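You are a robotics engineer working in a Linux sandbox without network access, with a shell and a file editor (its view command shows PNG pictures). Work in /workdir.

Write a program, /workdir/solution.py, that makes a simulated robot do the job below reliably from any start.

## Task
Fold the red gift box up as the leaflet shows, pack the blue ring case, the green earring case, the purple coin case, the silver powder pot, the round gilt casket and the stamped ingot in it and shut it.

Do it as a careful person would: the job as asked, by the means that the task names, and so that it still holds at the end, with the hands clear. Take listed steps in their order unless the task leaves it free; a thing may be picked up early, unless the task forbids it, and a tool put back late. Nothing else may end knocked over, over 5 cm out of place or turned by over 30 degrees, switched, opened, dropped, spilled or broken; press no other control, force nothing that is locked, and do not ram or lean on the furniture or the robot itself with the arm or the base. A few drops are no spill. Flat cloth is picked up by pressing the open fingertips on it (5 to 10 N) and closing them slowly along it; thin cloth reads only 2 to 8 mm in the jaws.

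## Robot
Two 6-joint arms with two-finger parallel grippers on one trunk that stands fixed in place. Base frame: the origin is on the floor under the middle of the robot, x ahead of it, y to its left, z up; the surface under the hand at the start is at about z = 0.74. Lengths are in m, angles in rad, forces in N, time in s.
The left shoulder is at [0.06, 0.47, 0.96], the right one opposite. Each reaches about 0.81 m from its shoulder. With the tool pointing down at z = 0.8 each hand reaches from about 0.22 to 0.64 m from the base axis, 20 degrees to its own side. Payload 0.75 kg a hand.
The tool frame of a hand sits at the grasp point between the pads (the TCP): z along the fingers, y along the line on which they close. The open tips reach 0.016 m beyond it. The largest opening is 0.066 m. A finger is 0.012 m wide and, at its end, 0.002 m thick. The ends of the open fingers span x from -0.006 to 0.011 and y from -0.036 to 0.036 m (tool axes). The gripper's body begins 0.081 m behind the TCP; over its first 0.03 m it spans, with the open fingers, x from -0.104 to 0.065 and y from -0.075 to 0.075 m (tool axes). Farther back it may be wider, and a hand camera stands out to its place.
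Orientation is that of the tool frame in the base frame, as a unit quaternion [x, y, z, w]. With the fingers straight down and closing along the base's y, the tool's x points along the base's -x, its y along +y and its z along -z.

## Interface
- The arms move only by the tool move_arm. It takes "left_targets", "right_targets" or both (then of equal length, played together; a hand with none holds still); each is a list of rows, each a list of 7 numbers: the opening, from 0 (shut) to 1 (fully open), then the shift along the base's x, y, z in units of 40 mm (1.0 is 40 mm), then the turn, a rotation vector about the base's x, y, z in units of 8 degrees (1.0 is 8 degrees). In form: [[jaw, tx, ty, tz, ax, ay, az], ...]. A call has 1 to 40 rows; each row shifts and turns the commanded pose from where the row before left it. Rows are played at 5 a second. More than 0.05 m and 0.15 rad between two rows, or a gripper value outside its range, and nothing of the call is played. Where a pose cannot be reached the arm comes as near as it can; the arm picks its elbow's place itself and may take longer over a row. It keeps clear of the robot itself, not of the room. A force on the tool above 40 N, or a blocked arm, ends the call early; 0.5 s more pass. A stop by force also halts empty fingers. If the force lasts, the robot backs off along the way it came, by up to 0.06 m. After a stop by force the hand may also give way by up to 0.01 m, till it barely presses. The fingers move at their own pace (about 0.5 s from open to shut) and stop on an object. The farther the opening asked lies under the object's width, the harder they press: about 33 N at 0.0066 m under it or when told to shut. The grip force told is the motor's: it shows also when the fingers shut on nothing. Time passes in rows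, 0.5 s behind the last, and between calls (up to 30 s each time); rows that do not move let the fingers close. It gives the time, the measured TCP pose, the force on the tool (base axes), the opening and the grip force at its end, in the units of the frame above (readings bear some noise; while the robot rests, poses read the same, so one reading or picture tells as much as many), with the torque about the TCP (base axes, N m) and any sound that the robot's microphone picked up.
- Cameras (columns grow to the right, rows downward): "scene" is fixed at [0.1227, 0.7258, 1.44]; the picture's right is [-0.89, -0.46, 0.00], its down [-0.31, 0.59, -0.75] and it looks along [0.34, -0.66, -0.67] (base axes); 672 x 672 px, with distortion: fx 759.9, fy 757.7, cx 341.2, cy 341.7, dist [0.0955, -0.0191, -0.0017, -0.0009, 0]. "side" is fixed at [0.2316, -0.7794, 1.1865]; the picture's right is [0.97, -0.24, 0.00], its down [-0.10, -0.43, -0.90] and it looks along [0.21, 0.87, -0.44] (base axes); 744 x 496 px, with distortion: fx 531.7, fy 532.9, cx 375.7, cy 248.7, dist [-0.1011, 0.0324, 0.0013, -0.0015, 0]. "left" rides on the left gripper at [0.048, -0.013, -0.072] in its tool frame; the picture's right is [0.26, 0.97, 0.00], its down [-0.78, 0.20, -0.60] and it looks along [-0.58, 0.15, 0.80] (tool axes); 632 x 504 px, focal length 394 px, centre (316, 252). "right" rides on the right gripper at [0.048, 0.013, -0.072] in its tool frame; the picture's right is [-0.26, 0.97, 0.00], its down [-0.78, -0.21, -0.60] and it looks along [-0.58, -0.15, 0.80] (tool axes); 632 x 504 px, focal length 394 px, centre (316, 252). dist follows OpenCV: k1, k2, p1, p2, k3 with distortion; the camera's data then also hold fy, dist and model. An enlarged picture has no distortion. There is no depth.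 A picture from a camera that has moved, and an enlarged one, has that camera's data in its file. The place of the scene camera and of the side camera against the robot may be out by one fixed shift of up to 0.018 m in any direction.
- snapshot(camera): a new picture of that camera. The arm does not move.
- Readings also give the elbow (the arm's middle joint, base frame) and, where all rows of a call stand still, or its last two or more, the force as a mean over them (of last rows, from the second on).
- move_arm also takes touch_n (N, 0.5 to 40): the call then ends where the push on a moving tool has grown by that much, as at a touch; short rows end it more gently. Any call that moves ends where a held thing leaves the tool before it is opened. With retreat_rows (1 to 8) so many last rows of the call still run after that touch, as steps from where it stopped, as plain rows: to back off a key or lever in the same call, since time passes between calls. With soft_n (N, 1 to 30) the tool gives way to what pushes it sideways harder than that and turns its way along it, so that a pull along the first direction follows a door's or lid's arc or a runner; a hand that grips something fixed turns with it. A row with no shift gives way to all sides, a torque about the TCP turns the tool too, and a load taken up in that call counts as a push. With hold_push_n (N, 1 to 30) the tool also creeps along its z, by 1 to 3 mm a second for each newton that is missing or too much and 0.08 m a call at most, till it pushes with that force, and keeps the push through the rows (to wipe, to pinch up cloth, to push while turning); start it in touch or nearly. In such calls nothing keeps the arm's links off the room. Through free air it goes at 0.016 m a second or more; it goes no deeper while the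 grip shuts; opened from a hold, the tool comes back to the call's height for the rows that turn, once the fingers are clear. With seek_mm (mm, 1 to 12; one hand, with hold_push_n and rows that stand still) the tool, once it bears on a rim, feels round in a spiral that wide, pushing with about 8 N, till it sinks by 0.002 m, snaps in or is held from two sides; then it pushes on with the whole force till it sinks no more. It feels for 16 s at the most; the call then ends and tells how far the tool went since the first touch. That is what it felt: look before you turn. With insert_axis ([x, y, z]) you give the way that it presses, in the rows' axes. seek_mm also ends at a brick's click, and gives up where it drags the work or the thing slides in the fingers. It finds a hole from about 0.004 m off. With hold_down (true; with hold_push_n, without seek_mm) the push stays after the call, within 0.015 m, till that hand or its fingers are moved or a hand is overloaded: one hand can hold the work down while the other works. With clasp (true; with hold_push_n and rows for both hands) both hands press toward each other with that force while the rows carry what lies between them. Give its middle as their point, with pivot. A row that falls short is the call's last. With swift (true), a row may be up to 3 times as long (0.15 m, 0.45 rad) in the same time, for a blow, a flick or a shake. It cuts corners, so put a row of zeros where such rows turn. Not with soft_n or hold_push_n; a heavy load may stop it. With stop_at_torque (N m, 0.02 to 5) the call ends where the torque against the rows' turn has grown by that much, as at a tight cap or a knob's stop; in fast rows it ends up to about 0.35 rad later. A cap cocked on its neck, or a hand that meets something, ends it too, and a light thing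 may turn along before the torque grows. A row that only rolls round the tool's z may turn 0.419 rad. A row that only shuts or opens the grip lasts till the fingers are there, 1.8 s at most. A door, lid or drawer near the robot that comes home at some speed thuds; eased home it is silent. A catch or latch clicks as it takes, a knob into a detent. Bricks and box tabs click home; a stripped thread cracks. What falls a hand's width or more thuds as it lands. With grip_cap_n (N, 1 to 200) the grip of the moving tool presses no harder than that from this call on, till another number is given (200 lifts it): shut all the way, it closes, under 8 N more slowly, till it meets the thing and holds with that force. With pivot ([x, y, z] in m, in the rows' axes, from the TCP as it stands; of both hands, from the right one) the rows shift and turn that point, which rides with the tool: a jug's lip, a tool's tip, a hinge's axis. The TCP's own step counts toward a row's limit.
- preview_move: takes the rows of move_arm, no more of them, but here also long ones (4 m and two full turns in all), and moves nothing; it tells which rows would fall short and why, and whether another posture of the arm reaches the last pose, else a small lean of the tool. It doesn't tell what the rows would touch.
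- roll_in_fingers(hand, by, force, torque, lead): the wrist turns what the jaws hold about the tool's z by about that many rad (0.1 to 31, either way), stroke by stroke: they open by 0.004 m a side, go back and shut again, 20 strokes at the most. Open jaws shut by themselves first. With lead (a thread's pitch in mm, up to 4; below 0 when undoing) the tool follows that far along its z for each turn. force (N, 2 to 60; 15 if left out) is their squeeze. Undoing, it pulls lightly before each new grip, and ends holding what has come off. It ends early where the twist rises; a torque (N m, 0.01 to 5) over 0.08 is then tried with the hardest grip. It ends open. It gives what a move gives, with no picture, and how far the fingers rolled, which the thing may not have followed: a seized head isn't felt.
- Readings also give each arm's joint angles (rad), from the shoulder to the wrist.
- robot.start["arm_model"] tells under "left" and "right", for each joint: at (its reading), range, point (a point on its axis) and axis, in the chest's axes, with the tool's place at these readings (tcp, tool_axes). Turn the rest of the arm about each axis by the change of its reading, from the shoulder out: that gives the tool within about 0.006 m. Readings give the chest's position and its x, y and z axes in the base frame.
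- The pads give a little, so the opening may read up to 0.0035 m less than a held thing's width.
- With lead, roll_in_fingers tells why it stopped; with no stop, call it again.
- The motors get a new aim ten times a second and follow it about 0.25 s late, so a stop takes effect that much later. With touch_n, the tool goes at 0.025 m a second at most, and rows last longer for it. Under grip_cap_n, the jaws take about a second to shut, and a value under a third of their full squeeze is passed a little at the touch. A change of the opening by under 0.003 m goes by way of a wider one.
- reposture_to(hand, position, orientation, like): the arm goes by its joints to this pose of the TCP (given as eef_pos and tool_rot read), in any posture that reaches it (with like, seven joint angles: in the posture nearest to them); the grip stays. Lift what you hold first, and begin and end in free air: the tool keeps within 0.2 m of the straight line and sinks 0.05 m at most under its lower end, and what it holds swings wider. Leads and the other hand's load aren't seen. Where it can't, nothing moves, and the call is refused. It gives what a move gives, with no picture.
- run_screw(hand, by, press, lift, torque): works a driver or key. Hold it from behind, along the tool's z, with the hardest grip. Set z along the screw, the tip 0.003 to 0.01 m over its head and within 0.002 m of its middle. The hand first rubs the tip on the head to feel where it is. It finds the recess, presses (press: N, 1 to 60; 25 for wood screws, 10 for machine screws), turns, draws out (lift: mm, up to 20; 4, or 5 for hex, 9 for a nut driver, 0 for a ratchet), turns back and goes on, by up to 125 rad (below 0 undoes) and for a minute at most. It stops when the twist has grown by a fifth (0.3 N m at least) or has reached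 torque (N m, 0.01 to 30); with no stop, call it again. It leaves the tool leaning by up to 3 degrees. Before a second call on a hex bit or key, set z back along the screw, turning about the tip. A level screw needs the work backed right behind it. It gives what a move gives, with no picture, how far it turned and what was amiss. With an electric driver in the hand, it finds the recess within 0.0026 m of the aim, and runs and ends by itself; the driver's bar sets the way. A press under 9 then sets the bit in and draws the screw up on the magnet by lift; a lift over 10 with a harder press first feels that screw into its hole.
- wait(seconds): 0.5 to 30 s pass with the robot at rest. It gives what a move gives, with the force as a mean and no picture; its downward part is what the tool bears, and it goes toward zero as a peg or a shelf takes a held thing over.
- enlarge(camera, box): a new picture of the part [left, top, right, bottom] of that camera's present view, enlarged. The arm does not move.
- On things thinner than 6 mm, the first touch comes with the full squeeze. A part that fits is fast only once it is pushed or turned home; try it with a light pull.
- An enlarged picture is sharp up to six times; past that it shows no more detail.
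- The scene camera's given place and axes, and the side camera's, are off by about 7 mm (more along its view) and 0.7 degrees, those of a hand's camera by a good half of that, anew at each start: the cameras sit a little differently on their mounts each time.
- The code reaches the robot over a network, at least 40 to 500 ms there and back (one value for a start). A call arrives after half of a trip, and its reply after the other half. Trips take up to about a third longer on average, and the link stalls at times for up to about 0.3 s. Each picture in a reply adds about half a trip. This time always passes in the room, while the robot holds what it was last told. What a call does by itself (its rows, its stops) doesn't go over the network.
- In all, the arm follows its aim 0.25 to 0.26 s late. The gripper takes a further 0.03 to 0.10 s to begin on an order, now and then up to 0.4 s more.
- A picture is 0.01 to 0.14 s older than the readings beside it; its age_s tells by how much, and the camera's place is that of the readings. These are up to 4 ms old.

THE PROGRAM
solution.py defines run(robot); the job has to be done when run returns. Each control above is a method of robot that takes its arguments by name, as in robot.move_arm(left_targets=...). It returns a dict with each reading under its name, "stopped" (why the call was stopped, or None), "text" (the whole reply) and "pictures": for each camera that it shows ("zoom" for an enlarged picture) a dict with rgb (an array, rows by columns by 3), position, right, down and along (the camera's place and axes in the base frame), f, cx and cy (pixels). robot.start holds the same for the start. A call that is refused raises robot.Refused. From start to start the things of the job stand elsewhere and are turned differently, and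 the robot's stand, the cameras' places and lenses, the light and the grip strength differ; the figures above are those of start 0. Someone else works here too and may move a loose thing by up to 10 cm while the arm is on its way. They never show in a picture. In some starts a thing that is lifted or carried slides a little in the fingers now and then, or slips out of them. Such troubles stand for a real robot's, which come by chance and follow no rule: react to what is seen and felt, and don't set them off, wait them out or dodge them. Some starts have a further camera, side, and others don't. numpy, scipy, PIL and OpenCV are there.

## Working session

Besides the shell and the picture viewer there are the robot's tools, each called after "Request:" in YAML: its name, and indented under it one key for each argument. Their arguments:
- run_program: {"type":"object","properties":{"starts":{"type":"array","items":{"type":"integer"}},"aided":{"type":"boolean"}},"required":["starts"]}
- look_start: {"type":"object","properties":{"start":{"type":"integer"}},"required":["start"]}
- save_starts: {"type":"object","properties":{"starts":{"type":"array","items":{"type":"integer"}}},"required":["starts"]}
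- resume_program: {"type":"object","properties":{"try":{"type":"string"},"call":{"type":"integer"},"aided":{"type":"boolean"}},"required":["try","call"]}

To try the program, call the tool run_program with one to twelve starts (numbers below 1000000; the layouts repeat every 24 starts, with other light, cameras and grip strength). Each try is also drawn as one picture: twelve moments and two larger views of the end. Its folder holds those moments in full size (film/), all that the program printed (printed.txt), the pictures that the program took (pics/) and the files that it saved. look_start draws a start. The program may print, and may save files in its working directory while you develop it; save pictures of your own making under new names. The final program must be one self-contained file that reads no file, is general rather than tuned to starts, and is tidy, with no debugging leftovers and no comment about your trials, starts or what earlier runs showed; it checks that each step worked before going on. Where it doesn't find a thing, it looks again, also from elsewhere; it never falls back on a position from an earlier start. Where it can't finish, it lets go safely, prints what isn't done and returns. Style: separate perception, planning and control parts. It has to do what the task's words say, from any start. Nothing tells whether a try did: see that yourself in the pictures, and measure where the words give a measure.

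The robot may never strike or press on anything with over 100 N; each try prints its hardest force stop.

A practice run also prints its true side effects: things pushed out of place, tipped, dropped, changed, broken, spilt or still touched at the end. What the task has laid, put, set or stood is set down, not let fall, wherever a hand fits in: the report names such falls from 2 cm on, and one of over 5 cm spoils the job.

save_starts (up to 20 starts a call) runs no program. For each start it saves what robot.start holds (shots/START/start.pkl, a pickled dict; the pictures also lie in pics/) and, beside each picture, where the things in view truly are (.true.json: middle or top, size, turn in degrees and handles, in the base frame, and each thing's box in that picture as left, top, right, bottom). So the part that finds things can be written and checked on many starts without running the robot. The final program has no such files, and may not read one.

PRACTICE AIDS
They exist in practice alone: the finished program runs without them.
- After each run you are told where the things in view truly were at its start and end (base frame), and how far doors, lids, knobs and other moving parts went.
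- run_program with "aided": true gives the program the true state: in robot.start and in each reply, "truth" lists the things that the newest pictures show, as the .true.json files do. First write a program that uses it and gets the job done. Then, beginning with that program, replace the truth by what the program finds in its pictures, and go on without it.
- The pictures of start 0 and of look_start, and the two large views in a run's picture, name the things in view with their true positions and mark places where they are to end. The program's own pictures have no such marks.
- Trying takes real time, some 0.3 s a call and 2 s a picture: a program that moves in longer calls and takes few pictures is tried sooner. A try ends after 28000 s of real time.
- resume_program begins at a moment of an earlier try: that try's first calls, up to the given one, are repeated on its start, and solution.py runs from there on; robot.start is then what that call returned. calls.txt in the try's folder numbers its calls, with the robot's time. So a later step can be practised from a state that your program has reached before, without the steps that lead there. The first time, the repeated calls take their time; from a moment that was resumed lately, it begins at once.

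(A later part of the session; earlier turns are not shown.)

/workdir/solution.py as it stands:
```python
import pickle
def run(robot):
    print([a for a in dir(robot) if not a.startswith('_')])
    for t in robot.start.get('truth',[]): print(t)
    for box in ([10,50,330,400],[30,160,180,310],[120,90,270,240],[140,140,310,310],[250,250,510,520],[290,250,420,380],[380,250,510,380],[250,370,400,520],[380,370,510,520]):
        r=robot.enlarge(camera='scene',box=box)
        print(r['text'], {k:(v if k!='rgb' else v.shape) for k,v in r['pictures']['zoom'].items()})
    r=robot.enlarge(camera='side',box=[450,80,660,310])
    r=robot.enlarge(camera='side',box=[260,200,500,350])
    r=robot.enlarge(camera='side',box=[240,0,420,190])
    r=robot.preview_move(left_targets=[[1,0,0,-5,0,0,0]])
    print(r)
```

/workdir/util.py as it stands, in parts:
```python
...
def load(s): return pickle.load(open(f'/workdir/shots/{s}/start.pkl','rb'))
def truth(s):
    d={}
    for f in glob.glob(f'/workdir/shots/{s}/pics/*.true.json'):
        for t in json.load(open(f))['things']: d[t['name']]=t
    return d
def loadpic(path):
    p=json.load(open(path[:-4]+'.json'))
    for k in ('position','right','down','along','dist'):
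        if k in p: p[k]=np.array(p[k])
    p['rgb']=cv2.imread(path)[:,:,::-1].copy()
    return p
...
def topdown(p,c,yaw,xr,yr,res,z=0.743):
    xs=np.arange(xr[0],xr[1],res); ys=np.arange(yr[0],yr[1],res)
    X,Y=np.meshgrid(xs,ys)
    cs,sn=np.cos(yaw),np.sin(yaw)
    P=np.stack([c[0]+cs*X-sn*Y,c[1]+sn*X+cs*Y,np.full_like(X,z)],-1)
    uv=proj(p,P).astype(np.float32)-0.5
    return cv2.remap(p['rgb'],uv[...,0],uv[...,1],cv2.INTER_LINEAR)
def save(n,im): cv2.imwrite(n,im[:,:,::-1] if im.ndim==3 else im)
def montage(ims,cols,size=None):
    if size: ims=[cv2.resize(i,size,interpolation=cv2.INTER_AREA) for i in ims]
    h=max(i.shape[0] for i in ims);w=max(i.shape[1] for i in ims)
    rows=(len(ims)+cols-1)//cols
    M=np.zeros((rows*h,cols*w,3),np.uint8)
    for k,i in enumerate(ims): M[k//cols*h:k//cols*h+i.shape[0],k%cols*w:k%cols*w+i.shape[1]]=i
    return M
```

View /workdir/tmp/m.png

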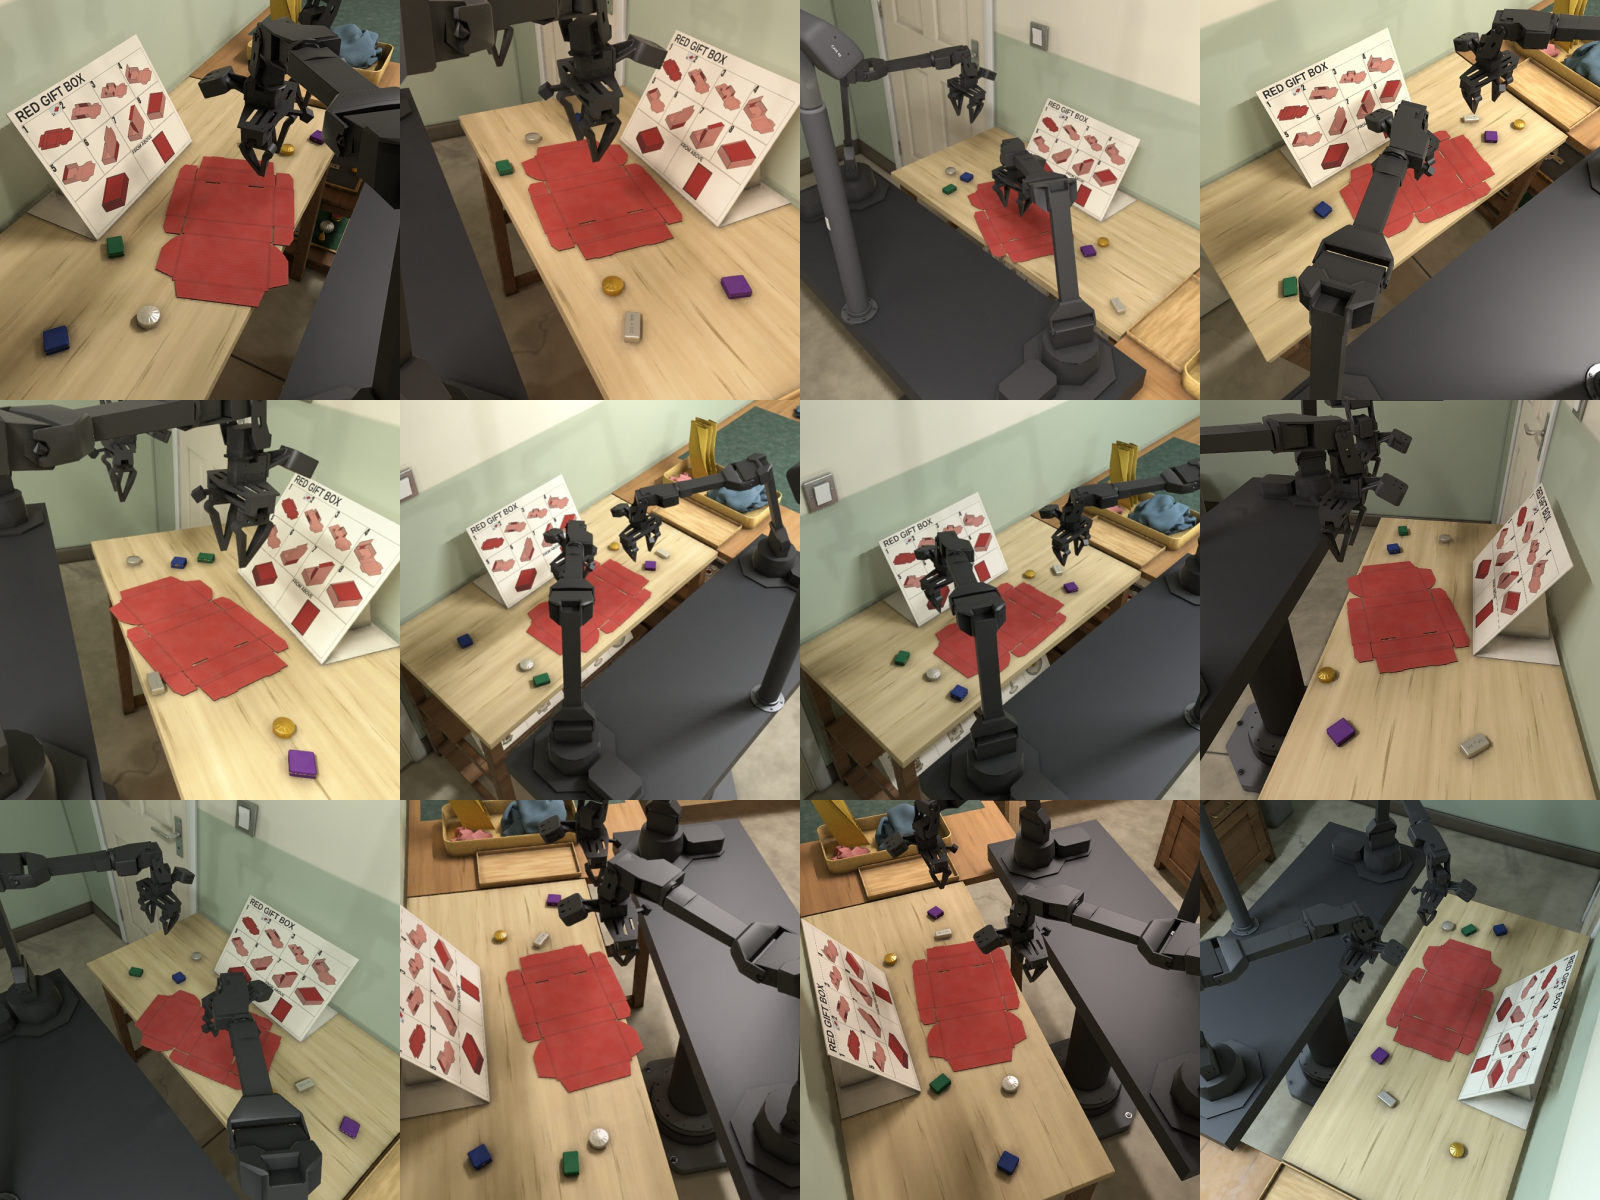

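View /workdir/tmp/m2.png

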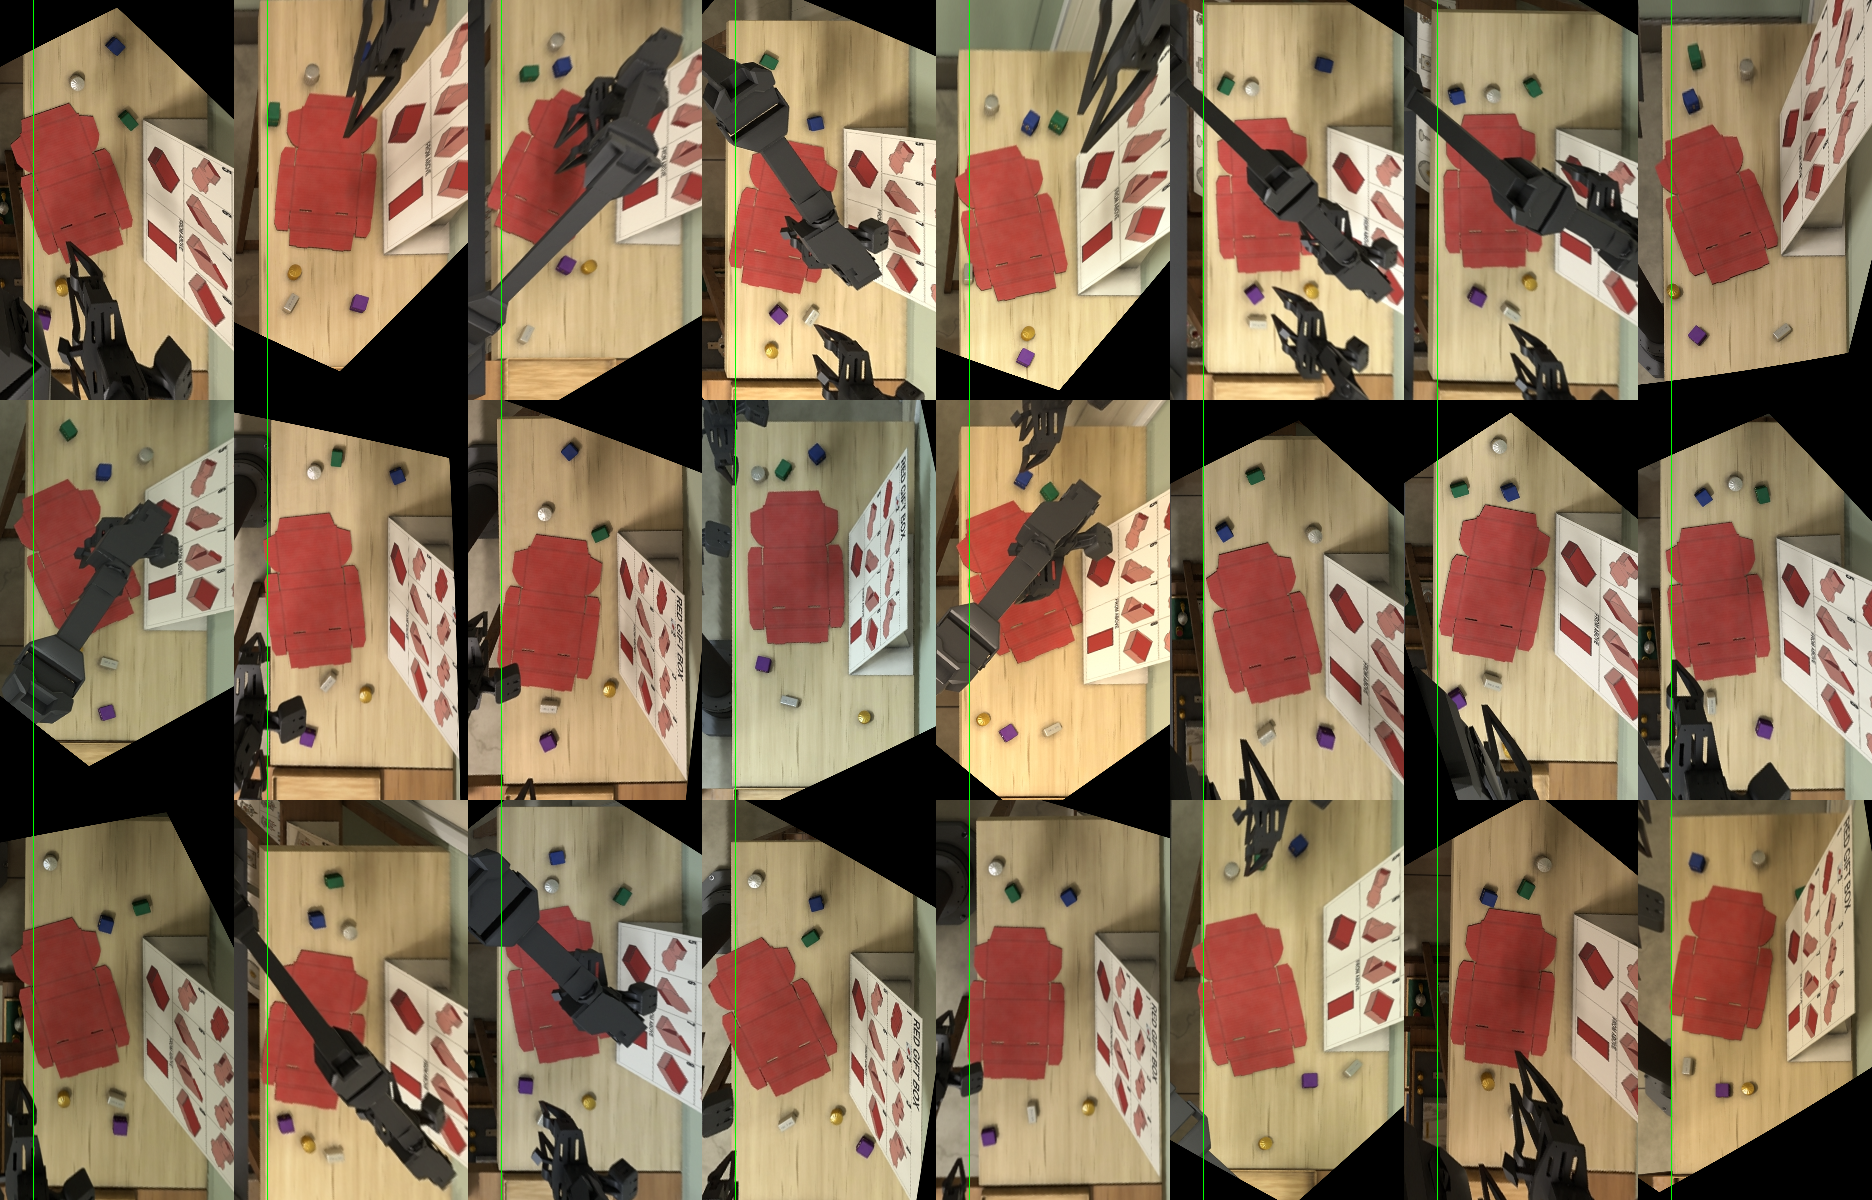

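```bash
cd /workdir; python3 -c "
from util import *
# precise hinge geometry from truth over all starts
import collections
acc=collections.defaultdict(list)
for s in range(40):
    d=truth(s); b=d['red gift box']; c=np.array(b['centre'])
    if 'red gift box lid flap' not in d: 
        yaw=np.radians(b['yaw'])
    else:
        v=np.array(d['red gift box lid flap']['pivot'])-c; yaw=np.arctan2(-v[0],v[1])
    R=np.array([[np.cos(yaw),np.sin(yaw),0],[-np.sin(yaw),np.cos(yaw),0],[0,0,1]])
    for k,t in d.items():
        if k.startswith('red gift box ') and 'pivot' in t:
            acc[k].append(np.r_[(R@(np.array(t['pivot'])-c))[:2],(R@(np.array(t['centre'])-c))[:2],(R@(np.array(t.get('handles',[c])[0])-c))[:2]])
for k,v in acc.items(): print(k,len(v),np.round(np.mean(v,0)*1000,1))
p=loadpic('runs/003_start0/pics/005_zoom.png')
im=topdown(p,(0.438,-0.005),np.radians(19),(-0.17,0.17),(-0.19,0.30),0.0004)[::-1].copy()
save('tmp/m.png',im)
"
```

```text
red gift box left front ear 36 [-120.7  -65.6 -120.1  -94.8 -110.5 -117.7]
red gift box left side 30 [-9.670e+01  1.000e-01 -1.202e+02  2.000e-01  0.000e+00  0.000e+00]
red gift box left lid wing 36 [ -92.   180.4 -109.7  183.  -123.1  194.1]
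red gift box lid 31 [ 1.000e-01  1.161e+02 -1.000e-01  1.801e+02  0.000e+00  0.000e+00]
red gift box left back ear 35 [-120.8   65.8 -120.1   92.3 -110.5  112.2]
red gift box back wall 26 [-0.1 69.1 -0.1 92.8  0.   0. ]
red gift box lid flap 25 [ 0.000e+00  2.440e+02 -0.000e+00  2.632e+02 -1.000e-01  2.749e+02]
red gift box front wall 26 [  0.1 -69.2   0.1 -92.9   0.    0. ]
red gift box inner wall 25 [  -0.  -123.    -0.  -146.1    0.  -161.1]
red gift box wall top 24 [ 0.000e+00 -1.160e+02  1.000e-01 -1.196e+02  0.000e+00  0.000e+00]
red gift box right front ear 6 [ 120.7  -65.9  119.7  -95.   115.7 -117.6]
red gift box right side 1 [ 96.7  -0.7 119.9  -1.3   0.    0. ]
red gift box right lid wing 11 [ 92.1 180.2 109.7 182.9 123.2 193.9]
red gift box right back ear 1 [120.4  66.2 120.2  91.9 115.8 112.5]
```

View /workdir/tmp/m.png

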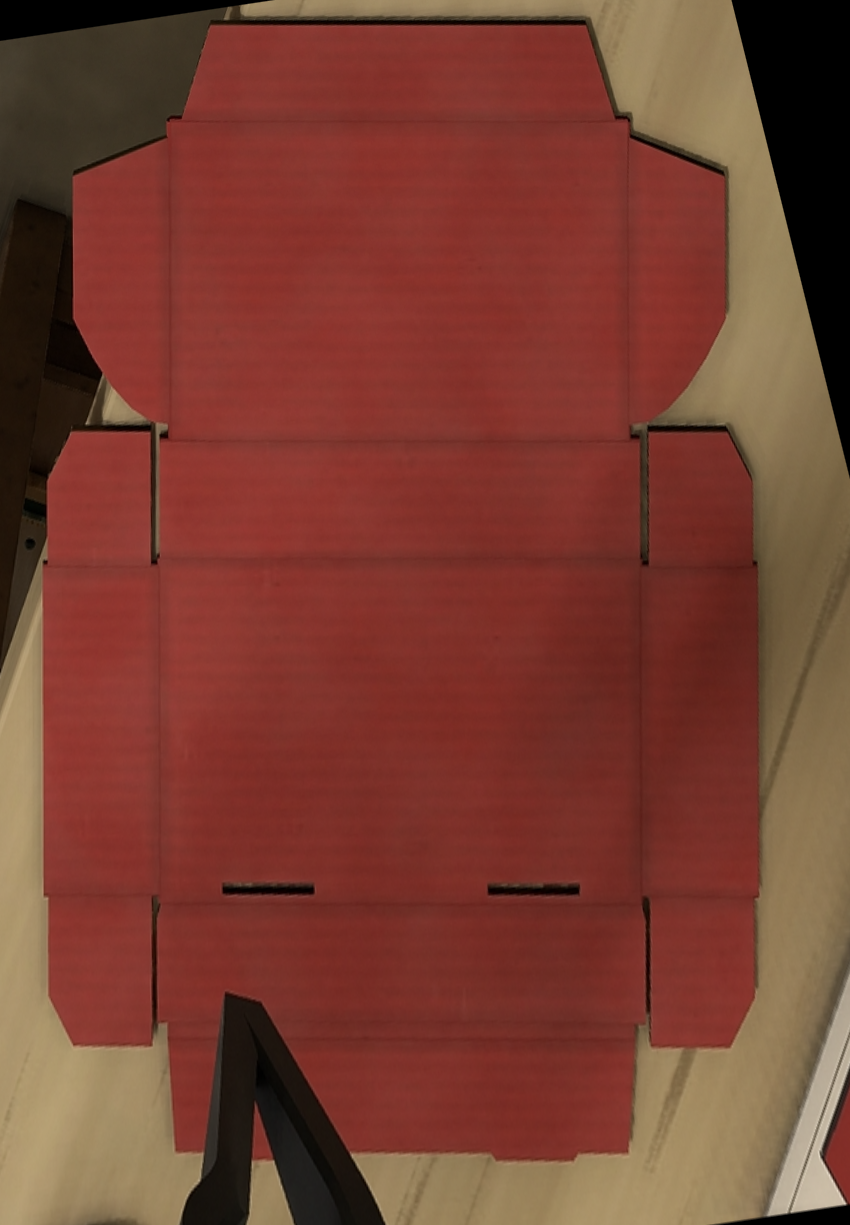

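```bash
cd /workdir
cat > exlib.py <<'E'
import numpy as np, time
from scipy.spatial.transform import Rotation as Rot
np.set_printoptions(precision=4,suppress=True,linewidth=200)
def unit(v): v=np.asarray(v,float); return v/np.linalg.norm(v)
def frame(z,y):
    z=unit(z); y=np.asarray(y,float); y=unit(y-z*(y@z)); return np.stack([np.cross(y,z),y,z],1)
def aim(az,pitch,roll=0):
    az,pitch,roll=np.radians([az,pitch,roll])
    z=np.array([np.cos(az)*np.cos(pitch),np.sin(az)*np.cos(pitch),-np.sin(pitch)])
    y=np.array([-np.sin(az),np.cos(az),0])
    return frame(z,y)@Rot.from_rotvec([0,0,roll]).as_matrix()
class X:
    def __init__(s,robot):
        s.robot=robot; s.r=robot.start; s.n=0
        s.cmd={h:[np.array(s.r[h+'_eef_pos']),Rot.from_quat(s.r[h+'_tool_rot']).as_matrix(),s.r[h+'_opening']/0.066] for h in('left','right')}
        for h in s.cmd: s.cmd[h][2]=min(1,max(0,s.cmd[h][2]))
        s.T={}; s.note(s.r)
    def note(s,r):
        for t in r.get('truth',[]): s.T[t['name'].replace('red gift box ','')]=t
        s.last=r.get('truth',[])
    def pos(s,h): return np.array(s.r[h+'_eef_pos'])
    def rot(s,h): return Rot.from_quat(s.r[h+'_tool_rot']).as_matrix()
    def F(s,h): return np.array(s.r[h+'_contact_force'])
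    def rows(s,h,wps,step=0.03,astep=0.14,n=None):
        p,R,j=s.cmd[h]; out=[]
        for w in wps:
            p1=p if w[0] is None else np.asarray(w[0],float); R1=R if len(w)<2 or w[1] is None else w[1]; j1=j if len(w)<3 or w[2] is None else w[2]
            rv=Rot.from_matrix(R1@R.T).as_rotvec()
            k=n or max(1,int(np.ceil(max(np.linalg.norm(p1-p)/step,np.linalg.norm(rv)/astep))))
            out+=[[float(j1),*((p1-p)/k/0.04).tolist(),*(rv/k/np.radians(8)).tolist()]]*k
            p,R,j=p1,R1,j1
        s.cmd[h]=[p,R,j]
        return out
    def go(s,left=None,right=None,step=0.03,n=None,tag='',**kw):
        rows={h:s.rows(h,w,step,n=n) for h,w in(('left',left),('right',right)) if w}
        m=max(len(v) for v in rows.values())
        for h in rows: rows[h]+=[[rows[h][-1][0],0,0,0,0,0,0]]*(m-len(rows[h]))
        for i in range(0,m,40):
            t0=time.time()
            s.r=s.robot.move_arm(**{h+'_targets':v[i:i+40] for h,v in rows.items()},**kw); s.n+=1; s.note(s.r)
            if s.r['stopped']: break
        for h in rows: s.show(h,tag)
        if s.r['stopped']: print('   STOP',s.r['stopped'])
        return s.r
    def show(s,h,tag=''):
        e=np.degrees(Rot.from_matrix(s.rot(h)@s.cmd[h][1].T).as_rotvec())
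        print(f"#{s.n} {tag} {h[0]} p",s.pos(h),'err',np.round((s.pos(h)-s.cmd[h][0])*1000,1),np.round(e,1),'F',s.F(h),'o',s.r[h+'_opening'])
    def sync(s,h):
        s.cmd[h][0]=s.pos(h); s.cmd[h][1]=s.rot(h)
    def zoom(s,cam,P,half):
        p=s.robot.start['pictures'].get(cam) or s.pics[cam]
        d=np.asarray(P)-p['position']; z=d@p['along']; u=d@p['right']/z*p['f']+p['cx']; v=d@p['down']/z*p['f']+p['cy']; k=half/z*p['f']
        H,W=p['rgb'].shape[:2]
        r=s.robot.enlarge(camera=cam,box=[int(max(0,u-k)),int(max(0,v-k)),int(min(W,u+k)),int(min(H,v+k))]); s.n+=1; s.note(r); return r
    def angles(s):
        print('   ',{t['name'][13:]:t['now'] for t in s.last if 'now' in t and abs(t['now'])>0.5},[(t['centre'],t['yaw'],t['tilt']) for t in s.last if t['name']=='red gift box'])
    def box(s):
        b=s.T['red gift box']; c=np.array(b['centre']); c[2]=0.74; a=np.radians(b['yaw'])
        R=Rot.from_rotvec([0,0,a]).as_matrix()
        return (lambda x,y,z:c+R@np.array([x,y,z])/1000),R,b['yaw']
E
cat > e1.py <<'E'
def run(robot):
    x=X(robot)
    t0=time.time()
    r=x.go(right=[([0.45,-0.3,0.9],aim(0,90))],left=[([0.4,0.3,0.9],aim(0,90))])
    print(r['text'],r['pictures'].keys(),time.time()-t0)
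    for i in range(3): x.go(right=[(None,)],tag='still')
    R=frame([0,0,-1],[1,0,0]); print(R)
    x.zoom('scene',x.pos('right')+[0,0,0.03],0.08)
    x.zoom('scene',x.pos('right')+[0,0,0.1],0.16)
    x.go(right=[(None,aim(-45,90))]); x.zoom('scene',x.pos('right')+[0,0,0.03],0.08)
    x.go(right=[([0.48,-0.25,0.80],aim(0,90),0)])
    x.zoom('scene',x.pos('right')+[0,0,0.03],0.08)
    r=x.go(right=[([0.48,-0.25,0.74],)],step=0.005,touch_n=3,tag='touch')
    print(r['text'])
    x.zoom('scene',x.pos('right')+[0,0,0.0],0.05)
    x.sync('right')
    x.go(right=[(None,)],n=2,tag='still')
    for i in range(4): x.go(right=[(x.cmd['right'][0]+[0,0,-0.004],)],tag='press')
    for i in range(6): x.go(right=[(x.cmd['right'][0]+[0,0,0.004],)],tag='up')
    x.go(right=[(x.cmd['right'][0]+[0,0,0.02],)],tag='up')
    for d in ([1,0,0],[-1,0,0],[0,1,0],[0,-1,0]):
        for i in range(4): x.go(right=[(x.cmd['right'][0]+np.array(d)*0.002,)],tag='side')
    print(time.time()-t0)
E
cat exlib.py e1.py > solution.py
```

```text
(no output)
```

Request:
run_program:
  starts: [1]

```text
start 1: the program ran to its end; ended at 34 s after 40 calls; force stops 0; side effects: none; picture: runs/004_start1/film.png
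truly, at the start (base frame, m): red gift box middle [0.475, 0.004, 0.741], turned -6.0 degrees; blue ring case middle [0.583, 0.388, 0.75], turned -68.0 degrees; red gift box inside top [0.475, 0.006, 0.743], turned -6.0 degrees; green earring case middle [0.32, 0.223, 0.749], turned 86.0 degrees; purple coin case middle [0.568, -0.333, 0.748], turned 163.0 degrees; silver powder pot middle [0.431, 0.338, 0.75], turned -172.0 degrees; round gilt casket middle [0.379, -0.24, 0.75], turned 47.0 degrees; stamped ingot middle [0.368, -0.331, 0.748], turned 59.0 degrees; red gift box inner wall middle [0.46, -0.141, 0.741], turned to -0.0 degrees (shut 90.0, open 0.0); red gift box left front ear middle [0.346, -0.078, 0.741], turned to -0.0 degrees (shut 90.0, open 0.0); red gift box wall top middle [0.463, -0.115, 0.741], turned to -0.0 degrees (shut 90.0, open 0.0); red gift box front wall middle [0.465, -0.088, 0.741], turned to -0.0 degrees (shut 90.0, open 0.0); red gift box left back ear middle [0.365, 0.108, 0.741], turned to 0.0 degrees (shut 90.0, open 0.0); red gift box left lid wing middle [0.384, 0.197, 0.741], turned to 0.0 degrees (shut 90.0, open 0.0); red gift box left side middle [0.355, 0.016, 0.741], turned to 0.0 degrees (shut 90.0, open 0.0); red gift box back wall middle [0.484, 0.097, 0.741], turned to -0.0 degrees (shut 90.0, open 0.0)
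truly, at the end (base frame, m): red gift box middle [0.475, 0.004, 0.741], turned -6.0 degrees; blue ring case middle [0.583, 0.388, 0.75], turned -68.0 degrees; red gift box inside top [0.475, 0.006, 0.743], turned -6.0 degrees; green earring case middle [0.32, 0.223, 0.749], turned 86.0 degrees; purple coin case middle [0.568, -0.333, 0.748], turned 163.0 degrees; silver powder pot middle [0.431, 0.338, 0.75], turned -172.0 degrees; round gilt casket middle [0.379, -0.24, 0.75], turned 47.0 degrees; stamped ingot middle [0.368, -0.331, 0.748], turned 59.0 degrees; red gift box inner wall middle [0.46, -0.141, 0.741], turned to -0.0 degrees (shut 90.0, open 0.0); red gift box wall top middle [0.463, -0.115, 0.741], turned to -0.0 degrees (shut 90.0, open 0.0); red gift box front wall middle [0.465, -0.088, 0.741], turned to -0.0 degrees (shut 90.0, open 0.0); red gift box right front ear middle [0.585, -0.102, 0.741], turned to -0.0 degrees (shut 90.0, open 0.0); red gift box left lid wing middle [0.384, 0.197, 0.741], turned to 0.0 degrees (shut 90.0, open 0.0); red gift box lid flap middle [0.501, 0.266, 0.741], turned to 0.0 degrees (shut 90.0, open 0.0); red gift box left front ear middle [0.346, -0.078, 0.741], turned to -0.0 degrees (shut 90.0, open 0.0); red gift box lid middle [0.493, 0.184, 0.741], turned to -0.0 degrees (shut 90.0, open 0.0)
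truly, parts that move: red gift box inner wall turns from 90 (shut) to 0 (open) degrees: -0 at the start, -0 to -0 on the way, -0 at the end; red gift box left front ear turns from 90 (shut) to 0 (open) degrees: -0 at the start, -0 to -0 on the way, -0 at the end; red gift box wall top turns from 90 (shut) to 0 (open) degrees: -0 at the start, -0 to -0 on the way, -0 at the end; red gift box front wall turns from 90 (shut) to 0 (open) degrees: -0 at the start, -0 to -0 on the way, -0 at the end; red gift box left back ear turns from 90 (shut) to 0 (open) degrees: 0 at the start, 0 to 0 on the way, 0 at the end; red gift box left lid wing turns from 90 (shut) to 0 (open) degrees: 0 at the start, 0 to 0 on the way, 0 at the end; red gift box left side turns from 90 (shut) to 0 (open) degrees: 0 at the start, 0 to 0 on the way, 0 at the end; red gift box back wall turns from 90 (shut) to 0 (open) degrees: -0 at the start, -0 to -0 on the way, -0 at the end
1.  10.7] [ 0.2 -0.6  0.3] F [0.5 1.1 4.1] o 0.0
#17 press r p [ 0.4787 -0.2507  0.7728] err [ 1.2  0.8 10.4] [ 0.1 -0.6  0.3] F [-0.2  0.5  3.4] o 0.0
#18 up r p [ 0.4782 -0.251   0.7725] err [0.7 0.5 6.1] [ 0.1 -0.5  0.3] F [ 2.1  0.8 -0.2] o 0.0
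#19 up r p [ 0.4766 -0.2518  0.7725] err [-0.9 -0.3  2.1] [-0.1 -0.   0.3] F [ 4.2  2.3 -3. ] o 0.0
#20 up r p [ 0.4751 -0.2526  0.7722] err [-2.4 -1.1 -2.2] [-0.3  0.5  0.3] F [ 5.6  3.  -5.1] o 0.0
#21 up r p [ 0.4738 -0.2533  0.7734] err [-3.7 -1.8 -5. ] [-0.6  0.8  0.3] F [ 4.   2.6 -5.4] o 0.0
#22 up r p [ 0.4735 -0.2535  0.7778] err [-4.  -2.  -4.6] [-0.6  0.9  0.3] F [ 4.5  1.5 -6.9] o 0.0
#23 up r p [ 0.4734 -0.2536  0.7817] err [-4.1 -2.1 -4.7] [-0.7  0.9  0.3] F [ 3.7  2.2 -5.6] o 0.0
#24 up r p [ 0.4729 -0.254   0.8004] err [-4.6 -2.5 -6. ] [-0.7  1.1  0.3] F [ 0.6  0.9 -6.6] o 0.0
#25 side r p [ 0.4749 -0.2528  0.8032] err [-4.6 -1.3 -3.2] [-0.6  0.9  0.3] F [-1.1 -1.3 -4.4] o 0.0
#26 side r p [ 0.4776 -0.252   0.8055] err [-3.9 -0.5 -0.9] [-0.5  0.6  0.2] F [-3.7 -1.6 -3.6] o 0.0
#27 side r p [ 0.4799 -0.2507  0.8079] err [-3.6  0.8  1.5] [-0.3  0.3  0.2] F [-5.  -2.9 -1.4] o 0.0
#28 side r p [ 0.4823 -0.2506  0.81  ] err [-3.2  0.9  3.6] [-0.1  0.1  0.2] F [-7.9 -4.1 -0.5] o 0.0
#29 side r p [ 0.4825 -0.2511  0.8101] err [-1.   0.4  3.7] [-0.1  0.1  0.2] F [ 4.7  1.9 -0.6] o 0.0
#30 side r p [ 0.4811 -0.2521  0.809 ] err [-0.4 -0.6  2.6] [-0.2  0.3  0.2] F [ 6.4  2.9 -1.6] o 0.0
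#31 side r p [ 0.4792 -0.2528  0.8067] err [-0.3 -1.3  0.3] [-0.5  0.5  0.3] F [ 9.3  5.2 -2.3] o 0.0
#32 side r p [ 0.4756 -0.2535  0.804 ] err [-1.9 -2.  -2.4] [-0.6  0.8  0.2] F [11.   5.1 -5. ] o 0.0
#33 side r p [ 0.4748 -0.2519  0.804 ] err [-2.7 -2.4 -2.4] [-0.6  0.8  0.2] F [ 4.8  2.7 -4.1] o 0.0
#34 side r p [ 0.4744 -0.2506  0.8043] err [-3.1 -3.1 -2.1] [-0.6  0.8  0.2] F [ 0.5 -0.1 -3.7] o 0.0
#35 side r p [ 0.4747 -0.2477  0.8056] err [-2.8 -2.2 -0.8] [-0.5  0.6  0.3] F [-4.8 -2.4 -2.7] o 0.0
#36 side r p [ 0.4745 -0.2465  0.8062] err [-3.  -3.  -0.2] [-0.5  0.6  0.3] F [-4.4 -1.8 -3. ] o 0.0
#37 side r p [ 0.4746 -0.2464  0.8064] err [-2.9 -0.9  0. ] [-0.5  0.5  0.3] F [-2.5 -1.2 -3.5] o 0.0
#38 side r p [ 0.4747 -0.2464  0.8065] err [-2.8  1.1  0.1] [-0.5  0.5  0.3] F [ 5.6  3.  -2.8] o 0.0
#39 side r p [ 0.4753 -0.2481  0.8062] err [-2.2  1.4 -0.2] [-0.5  0.5  0.3] F [ 9.3  5.3 -2.8] o 0.0
#40 side r p [ 0.4759 -0.2501  0.8061] err [-1.6  1.4 -0.3] [-0.5  0.6  0.2] F [ 9.4  5.2 -1.7] o 0.0
45.652262687683105
```

```bash
cd /workdir/runs; d=$(ls -d * | tail -1); cat $d/printed.txt; ls $d/pics | grep png | wc -l; ls $d/pics | grep zoom.png
```

```text
#1  l p [0.3994 0.2994 0.9062] err [-0.6 -0.6  6.2] [-0.5 -0.5 -0. ] F [ 0.7 -1.8  4.6] o 0.0659
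#1  r p [ 0.4497 -0.2995  0.9047] err [-0.3  0.5  4.7] [ 0.5 -0.6 -0.3] F [0.5 0.6 4.3] o 0.0661
t: 2.7
left_eef_pos: [0.3994, 0.2994, 0.9062]
left_tool_rot: [0.0, 1.0, -0.004, 0.004]
left_contact_force: [0.7, -1.8, 4.6]
left_wrist_torque: [0.21, 0.21, -0.02]
left_opening: 0.0659
left_finger_force: 0.1
left_joint angles: [0.464, 0.178, 0.0, 1.874, 0.003, 1.08, 0.463]
left_elbow: [0.1592, 0.4194, 1.2448]
right_eef_pos: [0.4497, -0.2995, 0.9047]
right_tool_rot: [0.003, 1.0, 0.004, 0.005]
right_contact_force: [0.5, 0.6, 4.3]
right_wrist_torque: [-0.18, 0.21, 0.0]
right_opening: 0.0661
right_finger_force: 0.0
right_joint angles: [0.41, 0.312, 0.0, 1.679, 0.005, 1.136, 0.414]
right_elbow: [0.1974, -0.4114, 1.2287]
left joints allow a turn about the tool's z of: [3.491, -2.618]
right joints allow a turn about the tool's z of: [2.618, -3.316]
chest position: [0.0001, -0.0001, 0.96]
chest axes: [[1.0, 0.0, 0.0], [0.0, 1.0, 0.0], [0.0, 0.0, 1.0]] dict_keys([]) 2.50787353515625
#2 still r p [ 0.4496 -0.2996  0.9045] err [-0.4  0.4  4.5] [ 0.5 -0.6 -0.3] F [-0.1  0.9  4.1] o 0.0661
#3 still r p [ 0.4495 -0.2996  0.9043] err [-0.5  0.4  4.3] [ 0.5 -0.5 -0.3] F [-0.1  0.   4. ] o 0.0661
#4 still r p [ 0.4492 -0.2997  0.9041] err [-0.8  0.3  4.1] [ 0.5 -0.5 -0.3] F [ 0.3 -0.4  3.4] o 0.0661
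[[-0.  1.  0.]
 [ 1.  0.  0.]
 [ 0.  0. -1.]]
#7  r p [ 0.449  -0.3013  0.9028] err [-1.  -1.3  2.8] [-0.2 -0.4  0.2] F [-4.4 -2.3  0.6] o 0.0661
#9  r p [ 0.4754 -0.2528  0.8013] err [-4.6 -2.8  1.3] [ 0.2  0.2 -0.3] F [-8.2 -4.7  2.7] o 0.0
#11 touch r p [ 0.4775 -0.2515  0.7784] err [-2.5 -1.5 38.4] [ 0.5  0.1 -0.3] F [ 6.4  4.3 -4.1] o 0.0
   STOP stopped in row 7 (right hand): the force on the tool changed by as much as was asked; the commanded pose now lies on the row's line, as far along as the tool got
t: 11.4
left_eef_pos: [0.398, 0.2989, 0.9042]
left_tool_rot: [0.0, 1.0, -0.006, 0.002]
left_contact_force: [-0.5, 1.0, -0.4]
left_wrist_torque: [0.01, -0.04, 0.02]
left_opening: 0.0659
left_finger_force: 0.1
left_joint angles: [0.464, 0.18, 0.0, 1.88, 0.01, 1.075, 0.457]
left_elbow: [0.1592, 0.4194, 1.2448]
right_eef_pos: [0.4775, -0.2515, 0.7784]
right_tool_rot: [0.003, 1.0, 0.004, -0.001]
right_contact_force: [6.4, 4.3, -4.1]
right_wrist_torque: [0.05, -0.27, 0.04]
right_opening: 0.0
right_finger_force: 25.4
right_joint angles: [0.48, 0.665, 0.0, 1.555, 0.009, 0.922, 0.48]
right_elbow: [0.2687, -0.3623, 1.1586]
right joints allow a turn about the tool's z of: [2.443, -3.491]
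chest position: [0.0001, -0.0001, 0.96]
chest axes: [[1.0, 0.0, 0.0], [0.0, 1.0, 0.0], [0.0, 0.0, 1.0]]
stopped in row 7 (right hand): the force on the tool changed by as much as was asked; the commanded pose now lies on the row's line, as far along as the tool got
#13 still r p [ 0.4764 -0.2518  0.7787] err [-1.1 -0.3  0.3] [-0.2  0.2  0.3] F [ 6.1  3.5 -4.9] o 0.0
#14 press r p [ 0.4769 -0.2515  0.7788] err [-0.6  0.   4.4] [-0.1  0.1  0.3] F [ 6.2  3.1 -0.8] o 0.0
#15 press r p [ 0.4782 -0.2509  0.7786] err [0.7 0.6 8.2] [-0.  -0.3  0.3] F [3.7 2.1 1.2] o 0.0
#16 press r p [ 0.4792 -0.2505  0.7771] err [ 1.7  1.  10.7] [ 0.2 -0.6  0.3] F [0.5 1.1 4.1] o 0.0
#17 press r p [ 0.4787 -0.2507  0.7728] err [ 1.2  0.8 10.4] [ 0.1 -0.6  0.3] F [-0.2  0.5  3.4] o 0.0
#18 up r p [ 0.4782 -0.251   0.7725] err [0.7 0.5 6.1] [ 0.1 -0.5  0.3] F [ 2.1  0.8 -0.2] o 0.0
#19 up r p [ 0.4766 -0.2518  0.7725] err [-0.9 -0.3  2.1] [-0.1 -0.   0.3] F [ 4.2  2.3 -3. ] o 0.0
#20 up r p [ 0.4751 -0.2526  0.7722] err [-2.4 -1.1 -2.2] [-0.3  0.5  0.3] F [ 5.6  3.  -5.1] o 0.0
#21 up r p [ 0.4738 -0.2533  0.7734] err [-3.7 -1.8 -5. ] [-0.6  0.8  0.3] F [ 4.   2.6 -5.4] o 0.0
#22 up r p [ 0.4735 -0.2535  0.7778] err [-4.  -2.  -4.6] [-0.6  0.9  0.3] F [ 4.5  1.5 -6.9] o 0.0
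#23 up r p [ 0.4734 -0.2536  0.7817] err [-4.1 -2.1 -4.7] [-0.7  0.9  0.3] F [ 3.7  2.2 -5.6] o 0.0
#24 up r p [ 0.4729 -0.254   0.8004] err [-4.6 -2.5 -6. ] [-0.7  1.1  0.3] F [ 0.6  0.9 -6.6] o 0.0
#25 side r p [ 0.4749 -0.2528  0.8032] err [-4.6 -1.3 -3.2] [-0.6  0.9  0.3] F [-1.1 -1.3 -4.4] o 0.0
#26 side r p [ 0.4776 -0.252   0.8055] err [-3.9 -0.5 -0.9] [-0.5  0.6  0.2] F [-3.7 -1.6 -3.6] o 0.0
#27 side r p [ 0.4799 -0.2507  0.8079] err [-3.6  0.8  1.5] [-0.3  0.3  0.2] F [-5.  -2.9 -1.4] o 0.0
#28 side r p [ 0.4823 -0.2506  0.81  ] err [-3.2  0.9  3.6] [-0.1  0.1  0.2] F [-7.9 -4.1 -0.5] o 0.0
#29 side r p [ 0.4825 -0.2511  0.8101] err [-1.   0.4  3.7] [-0.1  0.1  0.2] F [ 4.7  1.9 -0.6] o 0.0
#30 side r p [ 0.4811 -0.2521  0.809 ] err [-0.4 -0.6  2.6] [-0.2  0.3  0.2] F [ 6.4  2.9 -1.6] o 0.0
#31 side r p [ 0.4792 -0.2528  0.8067] err [-0.3 -1.3  0.3] [-0.5  0.5  0.3] F [ 9.3  5.2 -2.3] o 0.0
#32 side r p [ 0.4756 -0.2535  0.804 ] err [-1.9 -2.  -2.4] [-0.6  0.8  0.2] F [11.   5.1 -5. ] o 0.0
#33 side r p [ 0.4748 -0.2519  0.804 ] err [-2.7 -2.4 -2.4] [-0.6  0.8  0.2] F [ 4.8  2.7 -4.1] o 0.0
#34 side r p [ 0.4744 -0.2506  0.8043] err [-3.1 -3.1 -2.1] [-0.6  0.8  0.2] F [ 0.5 -0.1 -3.7] o 0.0
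#35 side r p [ 0.4747 -0.2477  0.8056] err [-2.8 -2.2 -0.8] [-0.5  0.6  0.3] F [-4.8 -2.4 -2.7] o 0.0
#36 side r p [ 0.4745 -0.2465  0.8062] err [-3.  -3.  -0.2] [-0.5  0.6  0.3] F [-4.4 -1.8 -3. ] o 0.0
#37 side r p [ 0.4746 -0.2464  0.8064] err [-2.9 -0.9  0. ] [-0.5  0.5  0.3] F [-2.5 -1.2 -3.5] o 0.0
#38 side r p [ 0.4747 -0.2464  0.8065] err [-2.8  1.1  0.1] [-0.5  0.5  0.3] F [ 5.6  3.  -2.8] o 0.0
#39 side r p [ 0.4753 -0.2481  0.8062] err [-2.2  1.4 -0.2] [-0.5  0.5  0.3] F [ 9.3  5.3 -2.8] o 0.0
#40 side r p [ 0.4759 -0.2501  0.8061] err [-1.6  1.4 -0.3] [-0.5  0.6  0.2] F [ 9.4  5.2 -1.7] o 0.0
45.652262687683105
9
006_zoom.png
007_zoom.png
009_zoom.png
011_zoom.png
014_zoom.png
```

```bash
cd /workdir; python3 -c "
from util import *
ims=[loadpic(f'runs/004_start1/pics/{n:03d}_zoom.png')['rgb'] for n in (6,7,9,11)]
ims=[(255*(i/255.)**0.6).astype(np.uint8) for i in ims]
save('tmp/m.png',montage(ims,2))
"
```

```text
(no output)
```

View /workdir/tmp/m.png

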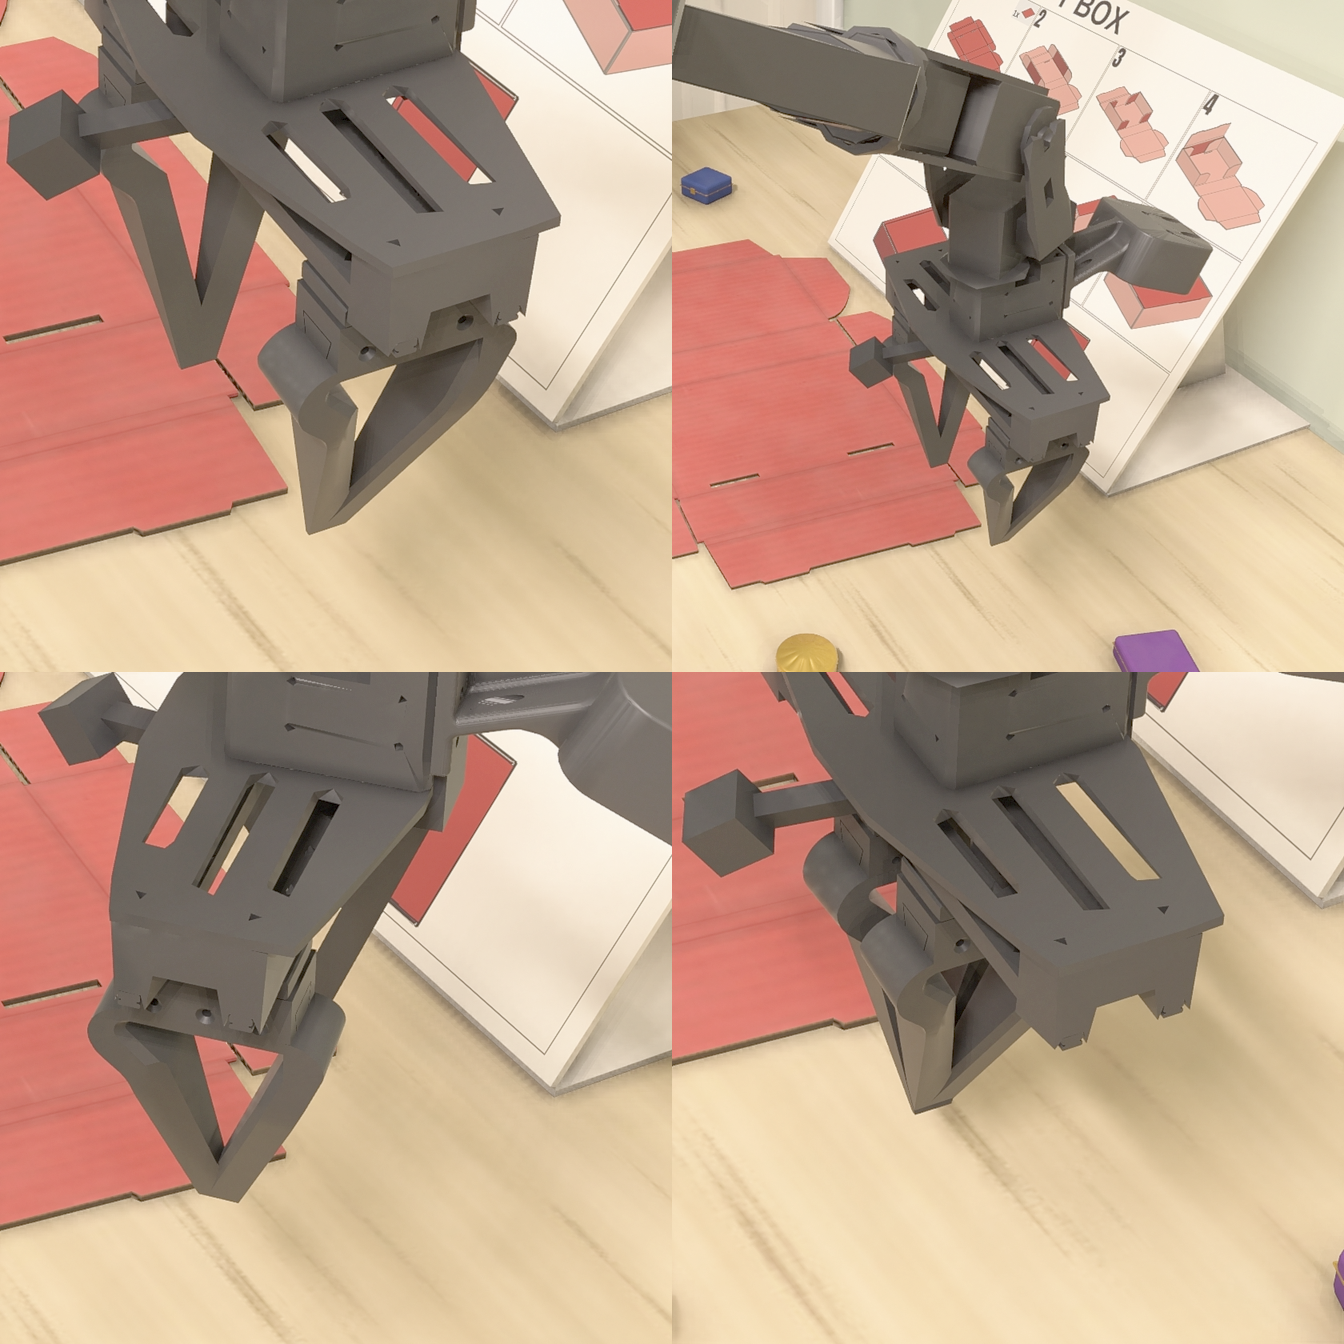

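```bash
cd /workdir; cat > kin.py <<'E'
import numpy as np
from scipy.spatial.transform import Rotation as Rot
L1=0.3058;L2=0.300;L3=0.1997
def ik(hand,p,R):
    """returns (waist,shoulder,elbow,roll,pitch,rot) approx, reach margin"""
    s=1 if hand=='left' else -1
    sh=np.array([0.06,0.47*s,0.96]); w=p-R[:,2]*L3-sh
    d=np.linalg.norm(w)
    if d>L1+L2: return None
    az=np.arctan2(w[1],w[0]); r=np.hypot(w[0],w[1]); el=np.arctan2(w[2],r)
    a=np.arccos((L1*L1+d*d-L2*L2)/(2*L1*d))
    h=np.array([np.cos(az),np.sin(az),0]); up=np.array([0,0,1.]); n=np.cross(up,h)
    e=L1*(h*np.cos(el+a)+up*np.sin(el+a)); f=(w-e)/L2
    fz=np.cross(f,n)
    z=R[:,2]; pitch=np.arccos(np.clip(z@f,-1,1)); roll=np.arctan2(z@n,-(z@fz))
    ax=np.cross(f,z); ax/=np.linalg.norm(ax)
    rot=np.arctan2(np.cross(ax,R[:,1])@z,ax@R[:,1])
    return dict(d=round(d,3),roll=round(np.degrees(roll)),pitch=round(np.degrees(pitch)),rot=round(np.degrees(rot)),elbow=np.round(e+sh,2),wrist=np.round(w+sh,2))
E
python3 -c "
from util import *
from kin import *
from exlib import *
print(ik('left',np.array([0.3268, 0.1336, 0.9996]),aim(0,90)))
print(ik('right',np.array([0.3326, -0.116, 0.9892]),aim(0,90)))
ims=[]
for s in (2,5,9,11):
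    p=load(s)['pictures']['scene']
    im=topdown(p,(0,0),0,(-0.3,0.5),(-0.7,0.7),0.002,0.833)[::-1].copy()
    im=(255*(im/255.)**0.6).astype(np.uint8)
    for x in (0.06,0.16,0.26): cv2.line(im,(int((x+.3)/.002),0),(int((x+.3)/.002),700),(0,255,0),1)
    for y in (-.47,.47): cv2.line(im,(0,int((y+.7)/.002)),(400,int((y+.7)/.002)),(0,255,0),1)
    ims.append(im)
save('tmp/m.png',montage(ims,4))
"
```

```text
{'d': np.float64(0.492), 'roll': 0, 'pitch': 83, 'rot': -52, 'elbow': array([0.14, 0.37, 1.24]), 'wrist': array([0.33, 0.13, 1.2 ])}
{'d': np.float64(0.502), 'roll': 0, 'pitch': 83, 'rot': 52, 'elbow': array([ 0.15, -0.35,  1.23]), 'wrist': array([ 0.33, -0.12,  1.19])}
```

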